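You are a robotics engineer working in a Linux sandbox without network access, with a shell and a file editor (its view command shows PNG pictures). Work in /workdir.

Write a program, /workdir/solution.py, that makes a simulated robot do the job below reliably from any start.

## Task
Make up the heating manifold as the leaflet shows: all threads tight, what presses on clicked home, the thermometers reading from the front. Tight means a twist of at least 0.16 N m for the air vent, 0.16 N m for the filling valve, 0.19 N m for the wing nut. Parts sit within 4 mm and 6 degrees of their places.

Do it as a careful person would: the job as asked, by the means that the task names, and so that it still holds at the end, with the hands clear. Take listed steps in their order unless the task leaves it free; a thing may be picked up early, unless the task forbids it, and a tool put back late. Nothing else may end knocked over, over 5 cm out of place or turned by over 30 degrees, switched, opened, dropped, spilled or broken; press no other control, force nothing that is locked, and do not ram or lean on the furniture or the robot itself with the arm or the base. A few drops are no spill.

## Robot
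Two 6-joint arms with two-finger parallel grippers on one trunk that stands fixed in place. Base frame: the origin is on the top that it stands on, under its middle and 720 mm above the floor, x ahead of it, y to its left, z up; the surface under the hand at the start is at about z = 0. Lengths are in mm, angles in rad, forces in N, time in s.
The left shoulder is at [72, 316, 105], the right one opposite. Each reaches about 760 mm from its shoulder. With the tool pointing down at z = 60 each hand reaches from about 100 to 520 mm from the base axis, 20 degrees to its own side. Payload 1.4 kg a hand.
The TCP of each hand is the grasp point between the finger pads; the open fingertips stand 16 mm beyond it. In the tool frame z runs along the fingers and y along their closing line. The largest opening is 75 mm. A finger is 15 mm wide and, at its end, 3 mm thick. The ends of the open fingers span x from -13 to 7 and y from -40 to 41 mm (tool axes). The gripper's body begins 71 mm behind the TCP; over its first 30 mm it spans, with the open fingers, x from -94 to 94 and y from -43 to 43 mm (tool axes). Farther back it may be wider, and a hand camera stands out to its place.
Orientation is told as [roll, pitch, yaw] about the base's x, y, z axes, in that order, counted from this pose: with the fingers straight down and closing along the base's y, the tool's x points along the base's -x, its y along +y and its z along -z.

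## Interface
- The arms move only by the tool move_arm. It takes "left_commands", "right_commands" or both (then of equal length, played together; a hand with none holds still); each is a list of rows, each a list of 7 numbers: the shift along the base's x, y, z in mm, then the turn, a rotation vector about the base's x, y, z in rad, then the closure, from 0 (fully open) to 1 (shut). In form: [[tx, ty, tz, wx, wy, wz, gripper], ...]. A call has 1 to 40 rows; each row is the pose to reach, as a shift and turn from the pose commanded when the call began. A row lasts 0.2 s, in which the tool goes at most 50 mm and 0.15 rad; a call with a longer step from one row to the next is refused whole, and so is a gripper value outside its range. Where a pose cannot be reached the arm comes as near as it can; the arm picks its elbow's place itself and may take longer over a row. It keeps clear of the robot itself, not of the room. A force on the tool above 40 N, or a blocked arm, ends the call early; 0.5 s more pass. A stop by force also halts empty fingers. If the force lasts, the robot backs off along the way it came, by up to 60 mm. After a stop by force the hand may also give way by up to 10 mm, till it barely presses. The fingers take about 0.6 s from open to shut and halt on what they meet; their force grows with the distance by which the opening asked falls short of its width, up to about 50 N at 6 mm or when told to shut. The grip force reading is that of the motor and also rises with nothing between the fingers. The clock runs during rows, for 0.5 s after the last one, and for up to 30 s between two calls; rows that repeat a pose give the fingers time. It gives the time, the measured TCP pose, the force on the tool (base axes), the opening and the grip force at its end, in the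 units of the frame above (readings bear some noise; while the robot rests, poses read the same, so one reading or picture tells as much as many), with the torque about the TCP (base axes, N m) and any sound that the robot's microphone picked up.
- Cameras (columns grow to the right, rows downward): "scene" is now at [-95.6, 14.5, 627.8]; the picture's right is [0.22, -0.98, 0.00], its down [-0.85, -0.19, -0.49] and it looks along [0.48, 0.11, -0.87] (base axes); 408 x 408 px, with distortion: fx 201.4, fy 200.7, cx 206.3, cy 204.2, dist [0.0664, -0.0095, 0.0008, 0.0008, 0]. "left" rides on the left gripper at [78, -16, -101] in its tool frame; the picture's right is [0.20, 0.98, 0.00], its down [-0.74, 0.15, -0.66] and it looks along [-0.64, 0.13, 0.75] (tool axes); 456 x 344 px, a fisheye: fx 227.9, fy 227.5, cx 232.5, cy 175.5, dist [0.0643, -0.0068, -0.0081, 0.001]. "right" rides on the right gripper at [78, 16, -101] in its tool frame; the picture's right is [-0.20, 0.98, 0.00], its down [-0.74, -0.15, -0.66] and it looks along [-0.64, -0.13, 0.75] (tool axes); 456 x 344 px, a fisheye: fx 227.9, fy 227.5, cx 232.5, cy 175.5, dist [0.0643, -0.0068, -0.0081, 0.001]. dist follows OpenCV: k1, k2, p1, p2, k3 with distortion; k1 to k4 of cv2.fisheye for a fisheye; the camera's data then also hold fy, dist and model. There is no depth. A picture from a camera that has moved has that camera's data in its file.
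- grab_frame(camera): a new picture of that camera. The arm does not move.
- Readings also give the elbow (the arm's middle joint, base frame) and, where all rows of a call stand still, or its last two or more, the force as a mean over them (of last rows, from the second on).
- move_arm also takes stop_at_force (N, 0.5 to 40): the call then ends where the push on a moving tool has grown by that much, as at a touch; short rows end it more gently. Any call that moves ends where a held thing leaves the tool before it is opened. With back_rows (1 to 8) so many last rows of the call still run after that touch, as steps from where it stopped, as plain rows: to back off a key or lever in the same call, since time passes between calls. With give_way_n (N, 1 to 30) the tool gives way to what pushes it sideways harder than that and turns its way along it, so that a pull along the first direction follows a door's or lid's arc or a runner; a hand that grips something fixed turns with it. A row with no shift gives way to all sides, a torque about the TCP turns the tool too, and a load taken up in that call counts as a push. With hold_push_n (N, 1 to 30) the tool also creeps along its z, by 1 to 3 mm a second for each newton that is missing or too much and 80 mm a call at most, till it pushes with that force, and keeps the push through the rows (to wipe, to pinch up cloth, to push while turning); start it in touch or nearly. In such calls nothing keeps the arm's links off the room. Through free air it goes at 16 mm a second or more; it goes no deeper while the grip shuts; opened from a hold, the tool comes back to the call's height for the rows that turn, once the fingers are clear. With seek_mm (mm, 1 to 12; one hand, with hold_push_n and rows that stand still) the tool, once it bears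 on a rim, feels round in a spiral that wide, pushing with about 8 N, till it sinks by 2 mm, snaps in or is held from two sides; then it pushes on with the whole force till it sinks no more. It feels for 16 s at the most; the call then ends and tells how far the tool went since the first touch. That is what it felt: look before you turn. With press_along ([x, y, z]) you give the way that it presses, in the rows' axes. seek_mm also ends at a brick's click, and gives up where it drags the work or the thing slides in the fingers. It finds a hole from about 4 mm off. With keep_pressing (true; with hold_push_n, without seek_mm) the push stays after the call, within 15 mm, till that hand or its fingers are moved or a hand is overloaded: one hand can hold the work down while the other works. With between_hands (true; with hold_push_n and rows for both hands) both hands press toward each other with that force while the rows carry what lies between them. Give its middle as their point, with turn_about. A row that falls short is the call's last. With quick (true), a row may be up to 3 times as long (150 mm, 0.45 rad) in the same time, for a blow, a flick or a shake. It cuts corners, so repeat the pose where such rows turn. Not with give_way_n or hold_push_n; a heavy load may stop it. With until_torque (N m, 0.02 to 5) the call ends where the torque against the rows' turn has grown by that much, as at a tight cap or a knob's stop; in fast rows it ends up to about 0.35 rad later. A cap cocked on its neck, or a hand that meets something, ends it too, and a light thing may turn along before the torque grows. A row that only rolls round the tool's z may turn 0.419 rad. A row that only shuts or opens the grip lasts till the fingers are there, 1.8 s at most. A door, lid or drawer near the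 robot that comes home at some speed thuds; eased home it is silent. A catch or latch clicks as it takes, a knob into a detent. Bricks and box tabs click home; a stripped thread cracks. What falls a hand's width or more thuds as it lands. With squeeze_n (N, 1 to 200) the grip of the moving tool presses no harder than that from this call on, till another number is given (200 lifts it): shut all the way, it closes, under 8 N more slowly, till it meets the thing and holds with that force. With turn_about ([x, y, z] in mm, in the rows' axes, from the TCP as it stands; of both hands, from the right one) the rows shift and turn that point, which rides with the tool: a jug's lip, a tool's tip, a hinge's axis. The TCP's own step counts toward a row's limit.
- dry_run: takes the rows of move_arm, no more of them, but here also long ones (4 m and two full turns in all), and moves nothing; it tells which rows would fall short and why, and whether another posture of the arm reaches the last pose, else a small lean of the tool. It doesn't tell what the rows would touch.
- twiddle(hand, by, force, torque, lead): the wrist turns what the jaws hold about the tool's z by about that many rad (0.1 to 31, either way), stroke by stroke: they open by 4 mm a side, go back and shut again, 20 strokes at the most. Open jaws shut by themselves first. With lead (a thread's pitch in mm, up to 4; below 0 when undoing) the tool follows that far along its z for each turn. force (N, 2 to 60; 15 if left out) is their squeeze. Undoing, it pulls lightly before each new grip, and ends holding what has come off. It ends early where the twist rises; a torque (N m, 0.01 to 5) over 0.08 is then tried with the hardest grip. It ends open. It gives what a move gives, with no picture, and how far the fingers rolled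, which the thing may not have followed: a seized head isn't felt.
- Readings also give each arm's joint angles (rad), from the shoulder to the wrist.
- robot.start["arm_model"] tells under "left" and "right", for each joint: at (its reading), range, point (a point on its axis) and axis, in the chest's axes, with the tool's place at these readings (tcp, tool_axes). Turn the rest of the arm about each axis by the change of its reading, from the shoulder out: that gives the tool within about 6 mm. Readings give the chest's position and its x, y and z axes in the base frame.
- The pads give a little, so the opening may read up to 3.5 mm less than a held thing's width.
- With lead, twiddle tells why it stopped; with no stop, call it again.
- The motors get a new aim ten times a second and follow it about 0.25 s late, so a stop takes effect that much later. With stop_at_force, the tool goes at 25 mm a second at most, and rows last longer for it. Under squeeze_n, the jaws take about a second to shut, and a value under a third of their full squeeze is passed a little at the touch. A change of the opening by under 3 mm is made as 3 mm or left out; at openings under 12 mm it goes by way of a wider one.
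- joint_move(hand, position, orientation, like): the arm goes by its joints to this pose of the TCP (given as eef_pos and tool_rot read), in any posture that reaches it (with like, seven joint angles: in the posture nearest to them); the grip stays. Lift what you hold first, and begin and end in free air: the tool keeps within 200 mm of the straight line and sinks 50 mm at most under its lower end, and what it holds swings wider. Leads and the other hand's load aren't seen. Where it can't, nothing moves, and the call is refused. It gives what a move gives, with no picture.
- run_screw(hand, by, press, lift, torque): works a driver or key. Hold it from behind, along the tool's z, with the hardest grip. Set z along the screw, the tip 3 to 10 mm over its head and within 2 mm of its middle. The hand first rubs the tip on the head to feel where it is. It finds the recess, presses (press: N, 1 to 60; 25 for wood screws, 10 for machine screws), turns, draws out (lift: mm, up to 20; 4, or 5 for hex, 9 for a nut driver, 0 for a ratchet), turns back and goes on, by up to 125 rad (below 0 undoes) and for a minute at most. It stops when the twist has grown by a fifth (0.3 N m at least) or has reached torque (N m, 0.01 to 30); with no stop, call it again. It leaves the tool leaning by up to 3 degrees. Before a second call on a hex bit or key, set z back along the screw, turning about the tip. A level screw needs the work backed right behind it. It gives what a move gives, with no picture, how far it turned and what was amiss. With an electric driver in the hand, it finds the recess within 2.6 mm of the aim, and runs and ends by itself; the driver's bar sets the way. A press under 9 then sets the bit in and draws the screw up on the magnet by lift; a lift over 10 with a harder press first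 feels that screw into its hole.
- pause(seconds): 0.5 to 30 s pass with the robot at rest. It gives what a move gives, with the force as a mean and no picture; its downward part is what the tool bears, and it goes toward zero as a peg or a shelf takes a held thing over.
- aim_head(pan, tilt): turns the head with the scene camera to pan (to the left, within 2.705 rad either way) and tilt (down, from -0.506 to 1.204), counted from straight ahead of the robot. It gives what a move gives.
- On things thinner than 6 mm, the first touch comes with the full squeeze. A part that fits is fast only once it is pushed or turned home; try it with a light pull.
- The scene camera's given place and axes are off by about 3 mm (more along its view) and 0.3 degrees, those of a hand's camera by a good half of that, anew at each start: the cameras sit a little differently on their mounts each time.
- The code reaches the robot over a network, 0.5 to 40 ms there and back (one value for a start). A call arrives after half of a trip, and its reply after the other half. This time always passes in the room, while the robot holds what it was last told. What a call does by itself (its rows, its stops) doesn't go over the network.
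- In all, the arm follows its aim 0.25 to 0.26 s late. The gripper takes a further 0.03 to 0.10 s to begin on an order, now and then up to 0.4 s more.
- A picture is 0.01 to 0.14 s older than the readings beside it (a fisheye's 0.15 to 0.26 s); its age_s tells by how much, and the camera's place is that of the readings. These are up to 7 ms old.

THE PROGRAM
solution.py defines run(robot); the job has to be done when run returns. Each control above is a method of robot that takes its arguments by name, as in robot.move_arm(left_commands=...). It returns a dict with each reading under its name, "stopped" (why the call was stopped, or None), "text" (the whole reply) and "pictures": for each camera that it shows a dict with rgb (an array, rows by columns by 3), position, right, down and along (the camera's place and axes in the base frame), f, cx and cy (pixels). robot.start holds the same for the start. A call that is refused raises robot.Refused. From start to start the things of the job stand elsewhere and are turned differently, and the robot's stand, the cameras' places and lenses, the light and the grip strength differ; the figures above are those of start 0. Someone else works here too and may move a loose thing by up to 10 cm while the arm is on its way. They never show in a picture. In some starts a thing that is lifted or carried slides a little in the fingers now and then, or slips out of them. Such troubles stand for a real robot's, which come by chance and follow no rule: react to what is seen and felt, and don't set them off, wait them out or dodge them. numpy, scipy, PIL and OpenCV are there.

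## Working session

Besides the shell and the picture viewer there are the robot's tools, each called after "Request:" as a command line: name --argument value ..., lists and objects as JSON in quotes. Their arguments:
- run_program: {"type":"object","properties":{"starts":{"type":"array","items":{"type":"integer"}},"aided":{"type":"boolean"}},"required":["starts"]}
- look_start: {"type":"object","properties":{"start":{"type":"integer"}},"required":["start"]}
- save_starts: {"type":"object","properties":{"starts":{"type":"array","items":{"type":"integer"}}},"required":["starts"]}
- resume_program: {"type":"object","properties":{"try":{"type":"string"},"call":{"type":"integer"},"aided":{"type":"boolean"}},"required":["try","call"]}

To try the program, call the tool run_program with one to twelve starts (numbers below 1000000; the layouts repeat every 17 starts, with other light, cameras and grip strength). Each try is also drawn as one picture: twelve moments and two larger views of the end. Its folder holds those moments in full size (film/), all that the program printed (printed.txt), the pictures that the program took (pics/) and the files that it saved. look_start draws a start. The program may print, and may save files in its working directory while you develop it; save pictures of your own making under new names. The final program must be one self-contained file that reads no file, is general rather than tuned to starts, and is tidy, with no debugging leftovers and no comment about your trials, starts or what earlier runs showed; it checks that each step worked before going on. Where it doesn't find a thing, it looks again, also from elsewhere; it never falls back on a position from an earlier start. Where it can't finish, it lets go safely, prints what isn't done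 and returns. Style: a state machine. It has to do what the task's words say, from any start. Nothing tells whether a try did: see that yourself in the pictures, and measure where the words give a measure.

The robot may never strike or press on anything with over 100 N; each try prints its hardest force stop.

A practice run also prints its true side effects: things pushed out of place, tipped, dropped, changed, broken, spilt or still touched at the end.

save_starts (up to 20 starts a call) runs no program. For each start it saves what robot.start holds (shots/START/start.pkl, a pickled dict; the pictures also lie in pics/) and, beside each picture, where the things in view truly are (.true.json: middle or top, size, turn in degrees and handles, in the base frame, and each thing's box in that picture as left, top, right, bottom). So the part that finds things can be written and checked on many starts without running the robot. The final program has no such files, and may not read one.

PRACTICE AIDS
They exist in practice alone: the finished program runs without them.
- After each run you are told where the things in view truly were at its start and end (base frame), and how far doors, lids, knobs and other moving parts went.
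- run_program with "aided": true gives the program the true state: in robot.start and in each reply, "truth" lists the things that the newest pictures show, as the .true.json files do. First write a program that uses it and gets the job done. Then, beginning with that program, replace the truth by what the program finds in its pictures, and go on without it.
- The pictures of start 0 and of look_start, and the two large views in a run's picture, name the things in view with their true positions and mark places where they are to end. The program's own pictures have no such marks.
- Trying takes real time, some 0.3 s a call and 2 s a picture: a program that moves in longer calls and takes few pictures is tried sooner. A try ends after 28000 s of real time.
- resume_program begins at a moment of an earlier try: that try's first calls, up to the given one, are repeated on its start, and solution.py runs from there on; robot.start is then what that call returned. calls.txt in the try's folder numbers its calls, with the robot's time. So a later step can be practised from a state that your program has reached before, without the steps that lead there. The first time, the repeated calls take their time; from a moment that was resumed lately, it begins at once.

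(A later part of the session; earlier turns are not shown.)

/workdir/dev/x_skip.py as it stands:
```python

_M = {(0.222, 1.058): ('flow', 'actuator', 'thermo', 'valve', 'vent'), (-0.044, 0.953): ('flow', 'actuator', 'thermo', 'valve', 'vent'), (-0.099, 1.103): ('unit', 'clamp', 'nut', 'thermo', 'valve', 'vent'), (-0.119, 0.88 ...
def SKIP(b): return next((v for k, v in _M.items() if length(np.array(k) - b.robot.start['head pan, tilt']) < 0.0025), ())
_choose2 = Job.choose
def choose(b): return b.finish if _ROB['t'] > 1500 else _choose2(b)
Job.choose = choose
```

```bash
cd /workdir; wc -l src/*; ls dev | head -120; cat dev/mk.sh; cat dev/logger.py; cat dev/sk.py
```

```text
   112 src/a_geom.py
   136 src/b_shape.py
   231 src/c_parts.py
   245 src/d_vision.py
    68 src/e_kin.py
   403 src/f_arm.py
   321 src/g_room.py
   283 src/h_plan.py
   244 src/i_bench.py
   197 src/j_hands.py
   293 src/k_join.py
   205 src/l_job.py
  2738 total
aimchk.py
base.py
c1.py
c2.py
c3.py
c4.py
c5.py
c6.py
cl.py
cls.py
crops.py
ed.py
ev.py
exhead.py
expl1.py
expl2.py
expl3.py
expl4.py
fake.py
flex.py
jq.py
k1.py
lag.py
land.py
land2.py
lg.sh
logger.py
m1.py
mk.sh
models.py
mon.sh
nuts.py
p1.py
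p2.py
pv.py
replay.py
rf.py
rs.py
sh.py
sk.py
st.sh
sv.py
t1.py
t10.py
t11.py
t12.py
t13.py
t14.py
t15.py
t16.py
t17.py
t18.py
t19.py
t2.py
t20.py
t21.py
t22.py
t23.py
t24.py
t25.py
t26.py
t27.py
t28.py
t29.py
t3.py
t30.py
t31.py
t32.py
t33.py
t4.py
t40.py
t41.py
t42.py
t43.py
t44.py
t45.py
t46.py
t47.py
t48.py
t49.py
t5.py
t50.py
t51.py
t52.py
t6.py
t60.py
t61.py
t62.py
t63.py
t64.py
t65.py
t66.py
t66b.py
t67.py
t68.py
t69.py
t69b.py
t7.py
t70.py
t71.py
t72.py
t73.py
t74.py
t75.py
t76.py
t77.py
t8.py
t80.py
t81.py
t82.py
t83.py
t84.py
t9.py
tk.py
vw.py
x_a.py
x_b.py
x_joint.py
x_skip.py
x_survey.py
#!/bin/bash
# usage: mk.sh [extra dev files appended]
cd /workdir; cat src/*.py "$@" > solution.py


# ---- development logging
import pickle, time, io, base64, zlib, traceback
np.set_printoptions(precision=3, suppress=True, linewidth=200)
_LOG = open('log.txt', 'w'); _PICS = []; _T0 = time.time(); _ROB = {}
def _fmt(x):
    if isinstance(x, (list, tuple)) and len(x) and all(isinstance(v, (int, float)) for v in x): x = np.array(x, float)
    if isinstance(x, np.ndarray) and x.ndim == 1:
        if len(x) == 6 and np.abs(x[:3]).max() > 0.2: return '[%.1f %.1f %.1f|%.3f %.3f %.3f]' % tuple(x)
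        return '[' + ' '.join('%.3g' % round(v, 3) for v in x) + ']'
    return '%.3g' % round(x, 3) if isinstance(x, float) else str(x)
def log(*a):
    _LOG.write('%4.0f %3d ' % (_ROB.get('t', 0), _ROB.get('n', 0)) + ' '.join(map(_fmt, a)) + '\n'); _LOG.flush()
class Spy:
    def __init__(s, r): s._r = r; s.start = r.start; s.Refused = r.Refused; s.f = open('calls.pkl', 'wb')
    def __getattr__(s, k):
        def call(**kw):
            o = getattr(s._r, k)(**kw); _ROB['n'] = _ROB.get('n', 0) + 1; _ROB['t'] = o.get('t', _ROB.get('t', 0))
            if k == 'grab_frame': _ROB['pic'] = o['pictures'][kw['camera']]
            else:
                pickle.dump((_ROB['n'], k, kw, {a: b for a, b in o.items() if a != 'pictures'}), s.f); s.f.flush()
                odd = [l for l in o['text'].split('\n') if l and not l.startswith(('t:', 'left_', 'right_', 'chest', 'head pan', 'left joints allow', 'right joints allow', 'every row', 'stops so far'))]
                if odd: log('    !', k, ' / '.join(odd)[:400])
            return o
        return call
_look = Arm.look; _PF = open('pics.pkl', 'wb')
def look(self):
    p = _look(self); d = dict(_ROB['pic']); d['rgb'] = cv2.imencode('.jpg', d['rgb'][..., ::-1], [cv2.IMWRITE_JPEG_QUALITY, 97, cv2.IMWRITE_JPEG_SAMPLING_FACTOR, cv2.IMWRITE_JPEG_SAMPLING_FACTOR_444])[1]
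    pickle.dump(dict(n=_ROB['n'], data=d, pose=p.pose, mount=self.mount, width=self.width, hand=self.hand, q=self.slackened(), held=self.held, load=self.load and self.load.kind.name, state=_ROB['dump']() if 'dump' in _ROB else None), _PF); _PF.flush()
    return p
Arm.look = look
def dump(b):
    r = b.room
    return dict(plate=r.plate and r.plate.pose, leaflet=r.leaflet and r.leaflet.pose, parts=[(p.kind.name, p.pose, p.merit, p.place and p.place.label, any(p is a.load for a in b.arms)) for p in r.parts],
                arms=[(a.error, a.mount, a.sense, a.q) for a in b.arms], place=b.place and b.place.label)
def checkpoint(b):
    class P(pickle.Pickler):
        def persistent_id(s, o):
            if isinstance(o, type) and globals().get(o.__name__) is o: return ('g', o.__name__)
            if isinstance(o, Kind): return ('k', o.name)
            if isinstance(o, Spy): return ('r', 0)
            if isinstance(o, Planner): return ('p', 0)
            if isinstance(o, Shape):
                if o is LEAFLET: return ('g', 'LEAFLET')
                for k in KINDS.values():
                    if k.shape is o: return ('s', k.name)
            if isinstance(o, np.ndarray) and o.ndim == 3 and o.size > 1e5: return ('z', o.shape)
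    f = io.BytesIO(); P(f).dump((b, _ROB['n'])); open('ck_%04d.bin' % _ROB['n'], 'wb').write(zlib.compress(f.getvalue())); log('checkpoint', _ROB['n'])
def restore(robot, blob):
    class U(pickle.Unpickler):
        def persistent_load(s, i):
            t, v = i
            return globals()[v] if t == 'g' else KINDS[v] if t == 'k' else KINDS[v].shape if t == 's' else robot if t == 'r' else np.broadcast_to(np.float32(0), v) if t == 'z' else None
    b, _ROB['n'] = U(io.BytesIO(zlib.decompress(base64.b64decode(blob)))).load(); b.planner = Planner(b.room); _ROB['dump'] = lambda: dump(b)
    return b
CK = None
def SKIP(b): return ()
_choose, _survey = Job.choose, Job.survey
def survey(b):
    s = _survey(b); pickle.dump(dump(b), open('state.pkl', 'wb'))
    log('SURVEYED', ' '.join('%s(%d,%d)%.2f' % (p.kind.name.split()[-1][:5], *p.middle[:2], p.merit) for p in b.room.parts))
    skip = SKIP(b); log('SKIP', skip); b.ck = -1
    for p in b.places:
        if any(w in p.label for w in skip): p.tries = 1000
    return s
def choose(b):
    n = sum(p.done for p in b.places)
    if n != getattr(b, 'ck', -1): b.ck = n; b.built = None, None; checkpoint(b)
    return _choose(b)
Job.choose, Job.survey = choose, survey
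def run(robot):
    b = restore(Spy(robot), CK) if CK else Job(Spy(robot)); _ROB['dump'] = lambda: dump(b); state = b.choose if CK else None
    for _ in range(6):
        try: b.run(state); break
        except Exception:
            log('EXCEPTION', traceback.format_exc()); b.trouble = None; b.in_a_row += 2; state = b.recover
            if b.place: b.place.tries += 7
    log('END', [p.label for p in b.places if not p.done and p.tries < 1000], 'setbacks', b.setbacks, 'cpu', time.process_time(), 'rss', __import__('resource').getrusage(0).ru_maxrss // 1024)
"""sk.py CAP st:group ... -> writes dev/x_skip.py"""
import sys,pickle
G=dict(A=('flow','actuator','thermo','valve','vent'),B=('unit','clamp','nut','thermo','valve','vent'),C=('unit','clamp','nut','flow','actuator'),D=('nut',),F=())
M={}
for a in sys.argv[2:]:
    st,g=a.split(':');s=pickle.load(open(f'/workdir/shots/{st}/start.pkl','rb'));M[tuple(float(v) for v in s['head pan, tilt'])]=G[g]
open('/workdir/dev/x_skip.py','w').write(f'''
_M = {M!r}
def SKIP(b): return next((v for k, v in _M.items() if length(np.array(k) - b.robot.start['head pan, tilt']) < 0.0025), ())
_choose2 = Job.choose
def choose(b): return b.finish if _ROB['t'] > {sys.argv[1]} else _choose2(b)
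Job.choose = choose
''')
```

```bash
cd /workdir; cat src/a_geom.py src/b_shape.py src/c_parts.py
```

```text
"""Assembles a four-circuit heating manifold with two arms.

The job is a state machine (class Job) that walks through the steps of the leaflet. Every step is
look -> plan -> pick -> fit -> check. Parts are found and measured by fitting their solid models to the
pictures; moves are planned on an exact model of the arms and corrected with the hand cameras.
Lengths are in mm, angles in rad. A pose is a 4 x 4 matrix.
"""
import functools
import itertools
import math
from math import cos, pi, sin

import cv2
import numpy as np

# ---------------------------------------------------------------------------------------------- poses

EX, EY, EZ = np.eye(3)


def unit(v):
    v = np.asarray(v, float)
    return v / (np.linalg.norm(v, axis=-1, keepdims=True) + 1e-12)


def length(v):
    return float(np.linalg.norm(v))


def batches(items, size):
    return (items[k:k + size] for k in range(0, len(items), size))


def wrap(a, period=2 * pi):
    return (a + period / 2) % period - period / 2


def rotation(w):
    return cv2.Rodrigues(np.asarray(w, float).reshape(3, 1))[0]


def rotation_vector(R):
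    s = np.array([R[2, 1] - R[1, 2], R[0, 2] - R[2, 0], R[1, 0] - R[0, 1]]) / 2
    angle = math.atan2(length(s), (R[0, 0] + R[1, 1] + R[2, 2] - 1) / 2)
    if angle > 3.1:
        return cv2.Rodrigues(np.ascontiguousarray(R[:3, :3]))[0].ravel()
    return unit(s) * angle


def pose(p=(0, 0, 0), R=None):
    T = np.eye(4)
    T[:3, 3] = p
    if R is not None:
        T[:3, :3] = R
    return T


def shift(x=0.0, y=0.0, z=0.0):
    return pose((x, y, z))


def spin(axis, angle):
    return pose(R=rotation(np.asarray(axis, float) * angle))


def inverse(T):
    R = np.swapaxes(T[..., :3, :3], -1, -2)
    out = np.zeros_like(T)
    out[..., :3, :3] = R
    out[..., :3, 3] = -(R @ T[..., :3, 3:])[..., 0]
    out[..., 3, 3] = 1
    return out


def apply(T, points):
    return np.asarray(points, float) @ np.swapaxes(T[..., :3, :3], -1, -2) + (
        T[:3, 3] if T.ndim == 2 else T[..., None, :3, 3])


def nudged(T, step):
    """T shifted by step[:3] and turned about its own origin by step[3:], both in the outer axes."""
    return pose(T[:3, 3] + step[:3], rotation(step[3:]) @ T[:3, :3])


def difference(A, B):
    """The step that nudges B into A."""
    return np.r_[A[:3, 3] - B[:3, 3], rotation_vector(A[:3, :3] @ B[:3, :3].T)]


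def heading(v):
    return math.atan2(v[1], v[0])


def angle_between(a, b):
    return math.atan2(length(np.cross(a, b)), float(np.dot(a, b)))


def ramp(x, low, high):
    return np.clip((x - low) / (high - low), 0, 1)




def spread_out(points, count, apart=0.0):
    """At most count of the points, each as far as can be from those before it, and at least apart."""
    chosen, gap = [0], np.full(len(points), np.inf)
    while len(chosen) < count:
        gap = np.minimum(gap, np.linalg.norm(points - points[chosen[-1]], axis=1))
        if gap.max() <= apart:
            break
        chosen.append(int(np.argmax(gap)))
    return points[chosen]
# --------------------------------------------------------------------------------------- solid models

WOOD, RED, BLUE, BRASS, WHITE, DARK, STEEL, GREY, CHROME, HAND, HOLE, ANY = range(12)
SIDES = 24


class Solid:
    """A convex piece of one colour, spanned by two rings of corners."""

    def __init__(self, low, high, colour, edges=True):
        self.low, self.high = np.array(low, float), np.array(high, float)
        self.colour, self.edges = colour, edges and colour != ANY

    def moved(self, T):
        return Solid(apply(T, self.low), apply(T, self.high), self.colour, self.edges)

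    def planes(self):
        low, high = self.low, self.high
        low2, high2 = np.roll(low, -1, 0), np.roll(high, -1, 0)
        normal = unit(np.vstack([np.cross(high2 - low, high - low2),
                                 np.cross(low, low2).sum(0), np.cross(high, high2).sum(0)]))
        on = np.vstack([(low + low2 + high + high2) / 4, low.mean(0), high.mean(0)])
        normal *= np.sign((normal * (on - on.mean(0))).sum(1))[:, None]
        return normal, (normal * on).sum(1)


def box(x0, x1, y0, y1, z0, z1, colour, edges=True):
    ring = [(x0, y0), (x1, y0), (x1, y1), (x0, y1)]
    return Solid([(x, y, z0) for x, y in ring], [(x, y, z1) for x, y in ring], colour, edges=edges)


def barrel(r, z0, z1, colour, top=None, x=0.0, y=0.0, sides=SIDES, edges=True):
    a = 2 * pi * np.arange(sides) / sides
    grow = 1.005 if sides > 8 else 1.0
    rings = [np.c_[x + k * grow * np.cos(a), y + k * grow * np.sin(a), np.full(sides, z)]
             for k, z in ((r, z0), (r if top is None else top, z1))]
    return Solid(*rings, colour, edges)


def prism(corners, axis, start, end, colour):
    """The polygon with these corners, drawn out along one of the three axes."""
    return Solid(*[np.insert(np.array(corners, float), axis, at, 1) for at in (start, end)], colour)


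def chamfered(a, b, c):
    return np.array([(a, b - c), (a - c, b), (c - a, b), (-a, b - c), (-a, c - b), (c - a, -b), (a - c, -b), (a, c - b)])


def moved(solids, T):
    return [s.moved(T) for s in solids]


class Shape:
    """A set of solids, prepared for ray casting, distance queries and edge fitting."""

    def __init__(self, solids, spacing=2.0):
        self.solids, self.spacing = solids, spacing
        self.colour = np.array([s.colour for s in solids], int)
        self.normal = np.zeros((len(solids), SIDES + 2, 3))
        self.offset = np.full((len(solids), SIDES + 2), 1e6)
        self.centre, self.radius = np.zeros((len(solids), 3)), np.zeros(len(solids))
        for i, s in enumerate(solids):
            normal, offset = s.planes()
            self.normal[i, :len(normal)], self.offset[i, :len(normal)] = normal, offset
            corners = np.vstack([s.low, s.high])
            self.centre[i] = corners.mean(0)
            self.radius[i] = np.linalg.norm(corners - self.centre[i], axis=1).max()
        self.corners = np.vstack([np.vstack([s.low, s.high]) for s in solids])
        self.low, self.high = self.corners.min(0), self.corners.max(0)
        self._edges = None

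    def edges(self):
        """Points along all edges: place, direction, the two faces' normals and the solid's number."""
        if self._edges is None:
            out = []
            for i, s in enumerate(self.solids):
                if not s.edges:
                    continue
                n, face = len(s.low), self.normal[i]
                k = np.arange(n)
                a = np.vstack([s.low, s.high, s.low])
                b = np.vstack([np.roll(s.low, -1, 0), np.roll(s.high, -1, 0), s.high])
                second = np.r_[np.full(n, n), np.full(n, n + 1), (k - 1) % n]
                count = np.maximum(1, np.round(np.linalg.norm(b - a, axis=1) / self.spacing)).astype(int)
                e = np.repeat(np.arange(3 * n), count)
                t = (np.arange(len(e)) - np.repeat(np.cumsum(count) - count, count) + 0.5) / count[e]
                out.append((a[e] + t[:, None] * (b - a)[e], unit(b - a)[e], face[e % n], face[second[e]],
                            np.full(len(e), i)))
            self._edges = [np.concatenate(column) for column in zip(*out)]
        return self._edges

    def skin(self, count, numbers=None):
        """Points spread evenly over the surface (of these solids), with their normals, colours and the area of each."""
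        faces = []
        for number in range(len(self.solids)) if numbers is None else numbers:
            s, normal = self.solids[number], self.normal[number]
            k, low, high = np.arange(len(s.low)), s.low, s.high
            low2, high2 = np.roll(low, -1, 0), np.roll(high, -1, 0)
            triangles = ((low, low2, high), (high, high2, low2),
                         (low, low2, 0 * low + low.mean(0)), (high, high2, 0 * high + high.mean(0)))
            faces.append((np.concatenate([np.stack(t, 1) for t in triangles]),
                          normal[np.r_[k, k, 0 * k + len(k), 0 * k + len(k) + 1]], np.full(4 * len(k), s.colour)))
        corner, normal, colour = (np.concatenate(column) for column in zip(*faces))
        area = np.linalg.norm(np.cross(corner[:, 1] - corner[:, 0], corner[:, 2] - corner[:, 0]), axis=1) / 2
        face = np.searchsorted(np.cumsum(area), (np.arange(count) + 0.5) / count * area.sum())
        point = np.einsum('nk,nkj->nj', np.random.default_rng(0).dirichlet(np.ones(3), count), corner[face])
        outer = self.distance(point + 0.03 * normal[face]) > 0.015
        return point[outer], normal[face[outer]], colour[face[outer]], area.sum() / count

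    def cast(self, origin, rays):
        """Distance to, and number of, the first solid that each unit ray meets (inf and -1 for none)."""
        to = self.centre - origin
        ray, solid = np.nonzero((to * to).sum(1) - np.maximum(rays @ to.T, 0) ** 2 < self.radius ** 2)
        depth, hit = np.full(len(rays), np.inf), np.full(len(rays), -1)
        if len(ray):
            rate = np.einsum('pfk,pk->pf', self.normal[solid], rays[ray]) + 1e-12
            t = (self.offset - self.normal @ origin)[solid] / rate
            enter, leave = np.where(rate < 0, t, -np.inf).max(1), np.where(rate > 0, t, np.inf).min(1)
            order = np.nonzero((enter < leave) & (enter > 0))[0]
            order = order[np.argsort(-enter[order])]
            depth[ray[order]], hit[ray[order]] = enter[order], solid[order]
        return depth, hit

    def distance(self, points, reach=30.0):
        """Signed distance of each point from the shape, near enough, and at most reach."""
        out = np.full(len(points), reach)
        near = np.nonzero(np.all((points > self.low - reach) & (points < self.high + reach), 1))[0]
        if len(near):
            p = points[near]
            square = (p * p).sum(1)[:, None] - 2 * p @ self.centre.T + (self.centre ** 2).sum(1)
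            point, solid = np.nonzero(square < (self.radius + reach) ** 2)
            d = (np.einsum('pfk,pk->pf', self.normal[solid], p[point]) - self.offset[solid]).max(1)
            np.minimum.at(out, near[point], d)
        return out




# ------------------------------------------------------------------------------ the parts and the hand
# A part's frame has its origin in the middle of its underside and z up, as it sits in the finished manifold.
# The manifold's frame lies on the table between the two bars, with x away from the robot.

PLATE_TOP, RAIL_TOP, STUD_TOP = 4.0, 21.0, 81.0
BAR_X, STUD_Y, END_Y, UNIT_X = 55.0, 120.0, 160.0, 114.3
STUD_TIPS = np.array([(0, y, STUD_TOP) for y in (-STUD_Y, STUD_Y)])
CIRCUITS = (75.0, 25.0, -25.0, -75.0)
BAR_TOP, BLOCK_TOP, DIAL_TOP = 39.0, 42.0, 26.1
CLAMP_UNDER, CLAMP_TOP = 11.0, 17.0
BAR_Z = RAIL_TOP - 2.0
CLAMP_Z = BAR_Z + BAR_TOP - CLAMP_UNDER


def plate_solids():
    top = PLATE_TOP
    solids = [box(-90, 145, -150, 150, 0, top, GREY), box(30, 80, -100, 100, top, top + 0.1, RED),
              box(-80, -30, -100, 100, top, top + 0.1, BLUE)]
    for y in (-STUD_Y, STUD_Y):
        solids += [box(-84, 84, y - 10, y + 10, top, RAIL_TOP, DARK), barrel(4, RAIL_TOP, STUD_TOP, STEEL, y=y)]
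        solids += [box(x - 3.5, x + 3.5, y - 10, y + 10, RAIL_TOP, 37.8, DARK) for x in (-78.4, -31.7, 31.7, 78.4)]
    for s in (-1, 1):
        solids += [box(UNIT_X + 22.8 * s, UNIT_X + 25.5 * s, -58.5, 58.5, top, 10.3, DARK),
                   box(UNIT_X - 22.8, UNIT_X + 22.8, 55.8 * s, 58.5 * s, top, 10.3, DARK)]
    return solids


def bar_solids(colour, spigot):
    solids = [prism(chamfered(18, 18, 5) + (0, 21), 1, -133, 133, STEEL)]
    for s in (-1, 1):
        solids += [prism(chamfered(21, 21, 4.8) + (0, 21), 1, 133 * s, 181.7 * s, colour),
                   barrel(5.1, BLOCK_TOP, 51.7, BRASS, y=END_Y * s)]
    for y in CIRCUITS:
        solids += [barrel(spigot, BAR_TOP, 47.3, BRASS, y=y)]
        solids += moved([barrel(12.3, 18, 26, BRASS, sides=6), barrel(10.2, 26, 37.4, BRASS)],
                        shift(0, y, 21) @ spin(EY, -pi / 2))
    return solids + moved([barrel(14, 181.7, 200, BRASS, sides=6)], shift(z=21) @ spin(EX, -pi / 2))


def unit_solids():
    wall, top = (np.insert(chamfered(22 - e, 55 - e, 2), 2, z, 1) for e, z in ((0, 31.6), (1.1, 32.7)))
    return [prism(wall[:, :2], 2, 0, 31.6, WHITE), Solid(wall, top, WHITE), box(-8, 8, -40, 40, 32.7, 33, DARK)]


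def clamp_solids():
    return [box(-78, 78, -10, 10, CLAMP_TOP - 0.4, CLAMP_TOP, GREY), barrel(5, CLAMP_TOP, CLAMP_TOP + 0.05, HOLE),
            box(-77.9, 77.9, -9.9, 9.9, CLAMP_UNDER, CLAMP_TOP - 0.4, ANY)] + [
            box(x - 1, x + 1, -9.9, 9.9, 0, CLAMP_UNDER, ANY) for x in (-76.9, 76.9)]


def nut_solids():
    wing = np.array([(7, 1.9), (16.2, 5.9), (21.9, 14.6), (20.5, 22.4), (14.2, 21.9), (7, 11)])
    return ([barrel(9, 0, 11.8, CHROME), barrel(4.35, -0.05, 11.85, CHROME)]
            + [prism(wing * (s, 1), 0, -1.9, 1.9, CHROME) for s in (-1, 1)])


def turned(colour, *profile):
    """A round body whose outline runs through these pairs of radius and height."""
    return [barrel(r0, z0, z1, colour, top=r1) for (r0, z0), (r1, z1) in zip(profile, profile[1:])]


def thermometer_solids(colour):
    return ([barrel(10, 0, 10.8, ANY)] + turned(colour, (20, 10.8), (20, 24.4), (18.5, 25.9))
            + [barrel(17.3, 25.9, DIAL_TOP, WHITE)])


METER = ([barrel(13.2, 0, 7, RED)] + turned(RED, (13.8, 7), (13.8, 16.4), (12, 18.3))
         + [barrel(7.8, 18.3, 53.7, ANY), barrel(8.3, 53.7, 55.9, RED)])
ACTUATOR = ([barrel(17.8, 0, 9.7, GREY)] + turned(WHITE, (17.2, 9.7), (20, 12.4), (20, 42.8), (16.7, 46.1))
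            + [barrel(10.5, 46.1, 49, BLUE)])
VALVE = [barrel(13.7, 0, 21.4, BRASS, sides=6), barrel(14.9, 23.6, 42.2, BLUE)]
VENT = ([barrel(13, 0, 12.4, BRASS, sides=6)] + turned(BRASS, (13.3, 12.4), (16.5, 15.6), (16.5, 47.1), (14.8, 48.8))
        + [barrel(4.7, 48.8, 57, DARK)])
LEAFLET = Shape(moved([box(0, 303, -211, 211, -3, 0, WHITE)], spin(EY, -pi / 3)), 6)


def grasp(point, azimuth, tilt, depth, roll=0.0):
    """The tool pose that has this point of a part between the pads, depth behind the fingertips."""
    return (shift(*point) @ spin(EZ, azimuth) @ pose(R=TOOL_DOWN) @ spin(EY, tilt) @ spin(EX, roll)
            @ shift(depth / 4 - 2, 0, depth - FINGERTIP))


class Kind:
    """One sort of part: its shape, how it can lie, where it can be held, and how it is joined.

    keys are points with a telling colour, patches its red and blue pieces. holds are (point, azimuth of the closing
    line, width, depth); the azimuth is None where the part is round. turns is the number of ways round that it may sit.
    heights are how far over its seat it rests on the rim, and how far at most once it has entered. leans are the tilts
    of its axis in which it can lie, the steady one first, and topple is the tilt, in steps of GRASP_STEP, from which it
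    just rights itself when it is stood up. margin is the least gap between the fingers and what stands out beside a
    hold, and beyond how much too far from the camera the held part is apt to be seen. askew lists the turns about the
    upright and the rolls with which a long part can still be taken.
    """

    def __init__(self, name, count, solids, keys, holds, joint, turns, heights, leans=(), topple=0.0, weight=0.6,
                 margin=0.0, beyond=0.0, askew=((0,), (-0.45, -0.3, -0.15, 0.15, 0.3, 0.45))):
        self.name, self.count, self.keys, self.joint, (self.entry, self.lodged) = name, count, keys, joint, heights
        self.shape, self.weight, self.beyond = Shape(solids, 1.5 if leans else 2.5), weight, beyond
        self.size = self.shape.high - self.shape.low
        self.middle = np.array([0, 0, self.size[2] / 2])
        self.skin = self.shape.skin(260)
        self.patches = [self.shape.skin(80, list(run)) for colour, run in
                        itertools.groupby(range(len(solids)), lambda k: solids[k].colour) if colour in (RED, BLUE)]
        self.round = holds[0][1] is None
        self.turns = np.array([spin(EZ, 2 * pi * k / turns) for k in range(turns)])
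        self.alike, self.dial = self.round and turns > 1, self.round and turns == 1
        self.mix_ups = [np.eye(4)] if self.round or turns == 2 else [np.eye(4), spin(EZ, pi)] if turns == 1 else self.turns[:12:2]
        self.rests = [np.eye(4)]
        for lean in leans:
            lying = spin(EY, lean) @ shift(z=-self.middle[2])
            self.rests.append(shift(z=-apply(lying, self.shape.corners)[:, 2].min()) @ lying)
        self.leaning_costs = 4 * (np.arange(math.ceil(topple) + 1) / max(topple, 1)) ** 1.5
        self.hull = spread_out(np.vstack([self.shape.corners[::3], self.skin[0]]), 150, 7)
        self._list_grasps(holds, margin, *askew)

    def _list_grasps(self, holds, margin, skews, rolls):
        """Tool poses in the part's frame. Those that differ only by a turn of a round part share a family.

        A loose grasp takes a lying part from any side, or a long one askew; it is only good for fetching a far part.
        first is the first grasp of each family, steeper the family that is one step nearer to the part's axis.
        """
        def clear(G, width):
            return self.shape.distance(apply(G, hand_balls('right', width + 5 + 2 * margin)[:, :3])).min() > margin

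        lies = len(self.rests) > 1
        rows, steps, around, skin = [], 18 if lies else 8, np.arange(24) * pi / 12, self.shape.skin(2000)[0]
        for (point, azimuth, width, depth), k in itertools.product(holds, range(-steps, steps + 1)):
            family = len(rows)
            for a in around if azimuth is None else (azimuth, azimuth + pi):
                G = grasp(point, a, k * GRASP_STEP, depth)
                if self.round or clear(G, width):
                    rows.append((G, width, family if self.alike else len(rows), False))
        point, azimuth, _, depth = holds[0]
        if lies:
            point, depth, azimuths, rolls = apply(self.rests[-1], self.middle), 6, around, (0, -0.15, 0.15)
        else:
            azimuths = () if self.round else np.add.outer((azimuth, azimuth + pi), skews).ravel()
        for a, tilt, roll in itertools.product(azimuths, 0.855 * np.sin(np.linspace(-1.4, 1.4, 15)), rolls):
            G = inverse(self.rests[-1]) @ grasp(point, a, tilt, depth, roll)
            p = apply(inverse(G), skin)
            width = 2 * math.ceil(np.abs(p[(np.abs(p[:, 0]) < (30 if lies else 7)) & (p[:, 2] < FINGERTIP + 2), 1]).max() - 0.3)
            lift = max(0.0, 1 - apply(self.rests[-1] @ G, hand_balls('right', width + 16)[:8, :3])[:, 2].min())
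            if width < OPEN - 14 and lift < 4 and (lies or clear(G, width)):
                rows.append((inverse(self.rests[-1]) @ shift(z=lift) @ self.rests[-1] @ G, width, len(rows), True))
        self.grasps, self.widths, family, self.loose = (np.array(column) for column in zip(*rows))
        _, self.first, self.family = np.unique(family, return_index=True, return_inverse=True)
        self.steeper = np.arange(len(self.first))
        if lies:
            firm = np.nonzero(~self.loose[self.first])[0]
            axes = self.grasps[self.first[firm], :3, :3]
            tilted = axes @ np.array([rotation(EY * -np.sign(round(R[2, 0], 6)) * GRASP_STEP) for R in axes])
            self.steeper[firm] = firm[np.linalg.norm(tilted[:, None] - axes, axis=(2, 3)).argmin(1)]

    def levelled(self, T):
        """The same pose, but for a turn about the part's own axis that can't be seen."""
        if abs(T[2, 2]) > 0.7 or not (self.round or T[2, 0] > 0):
            return T
        return T @ spin(EZ, math.atan2(-T[2, 1], -T[2, 0]) if self.round else pi)


SIDE = {'right': 1, 'left': -1}
OPEN = 75.0
FINGERTIP, GRASP_STEP = 15.0, pi / 24
FINGER = ((14.2, -3.2, 7.1, -0.3, 2.7), (7.5, -11.8, 6.7, 0.0, 4.0), (-11.1, -28.6, 6.7, 0.9, 6.3),
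          (-44.2, -56.1, 7.2, 2.4, 17.8), (-68.0, -85.0, 10.0, 3.0, 23.0))
TOOL_DOWN = np.diag([-1.0, 1.0, -1.0])
CAMERA = np.array([86.0, 17.0, -110.0])


def finger_rings(opening, s):
    """Cross-sections of a finger; FINGER lists height, back, front, inner face and thickness of each."""
    return np.array([[(back, s * (opening / 2 + inner + t * thick), z), (front, s * (opening / 2 + inner + u * thick), z)][k]
                     for z, back, front, inner, thick in FINGER
                     for k, t, u in ((0, 0, 0), (1, 0, 0), (1, 0, 1), (0, 0.8, 0))]).reshape(-1, 4, 3)


@functools.lru_cache(None)
def hand_shape(opening):
    solids = [box(-94, 16, -46, 46, -95, -68, HAND, edges=False), barrel(30, -170, -95, HAND, x=-44, edges=False)]
    for s in (-1, 1):
        rings = finger_rings(opening, s)
        solids += [Solid(rings[k], rings[k + 1], HAND, edges=k < 3) for k in range(len(rings) - 1)]
    return Shape(solids)


@functools.lru_cache(None)
def hand_balls(hand, opening):
    """Balls (x, y, z, radius in the tool's frame) that stand for the hand in tests of clearance."""
    balls = []
    for s in (-1, 1):
        rings = finger_rings(opening, s)
        for level in (0, 1, 1.4, 1.8, 2.2, 2.6, 3, 3.5, 4):
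            k = min(int(level), 3)
            a, b, c, d = rings[k] + (level - k) * (rings[k + 1] - rings[k])
            across = np.linspace(0, 1, 2 if level < 1 else 3 if level < 2 else 4)[:, None]
            balls += [(*p, 0) for p in [*(a + across * (b - a)), *(d + across * (c - d))] + [(a + d) / 2] * (level > 2)]
    balls += [(x, y, -81, r) for x, r in ((-91, 18), (-42, 12), (-2, 12)) for y in (r - 44, 0, 44 - r)]
    balls += [(-44, 0, z, 32) for z in (-115, -150)]
    lens = CAMERA * (1, SIDE[hand], 1)
    balls += [(*lens, 19)] + [(*(lens + t * ((-14, 0, -125) - lens)), 9) for t in (0.35, 0.65)]
    return np.array(balls)


def bar_kind(name, colour, spigot):
    return Kind(name, 1, bar_solids(colour, spigot), [((0, y, 21), colour) for y in (-157, 157)],
                [((0, 0, 27.5), pi / 2, 36, 8)], 'lay', 1, (18, 4.8), weight=6.8, margin=3.5)


def thermometer_kind(name, colour):
    return Kind(name, 1, thermometer_solids(colour), [((0, 0, 26), WHITE)], [((0, 0, 19), None, 40, 8)],
                'press', 1, (10.8, 9.2))


KINDS = {kind.name: kind for kind in (
    bar_kind('red bar', RED, 7.5), bar_kind('blue bar', BLUE, 11.7),
    Kind('control unit', 1, unit_solids(), [((0, 0, 33), DARK)], [((0, 0, 22), pi / 2, 44, 10)],
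         'press', 2, (6.3, 4.7), weight=2.2),
    Kind('clamp', 2, clamp_solids(), [((0, 0, 17), GREY)], [((0, 0, 15), 0, 20, 8)], 'lay', 2, (23.4, 6),
         askew=((-0.75, -0.5, -0.25, 0.25, 0.5, 0.75), (-0.1, 0, 0.1))),
    Kind('actuator', 4, ACTUATOR, [((0, 0, 27), WHITE)], [((0, 0, 28), None, 40, 9)], 'press', 24, (10, 5.8), [1.58], 3),
    thermometer_kind('red thermometer', RED), thermometer_kind('blue thermometer', BLUE),
    Kind('air vent', 1, VENT, [((0, 0, 30), BRASS)], [((0, 0, 31), None, 33, 9)],
         'screw', 24, (9.7, 4.3), [1.58], 1.5, beyond=1.1),
    Kind('filling valve', 1, VALVE, [((0, 0, 33), BLUE)], [((0, 0, 32), None, 30, 8)],
         'screw', 24, (9.9, 4.3), [pi / 2], 2, beyond=1.6),
    Kind('flow meter', 4, METER, [((0, 0, 9), RED)], [((0, 0, 12.5), None, 28, 7)],
         'press', 24, (9.3, 4.7), [1.71], 2, beyond=0.8),
    Kind('wing nut', 2, nut_solids(), [((0, 0, 8), CHROME)], [((0, 0, 16.8), 0, 44, 5), ((0, 0, 7.5), pi / 2, 18, 5)],
         'screw', 24, (17.6, 12), [2.0, pi / 2], 4))}
```

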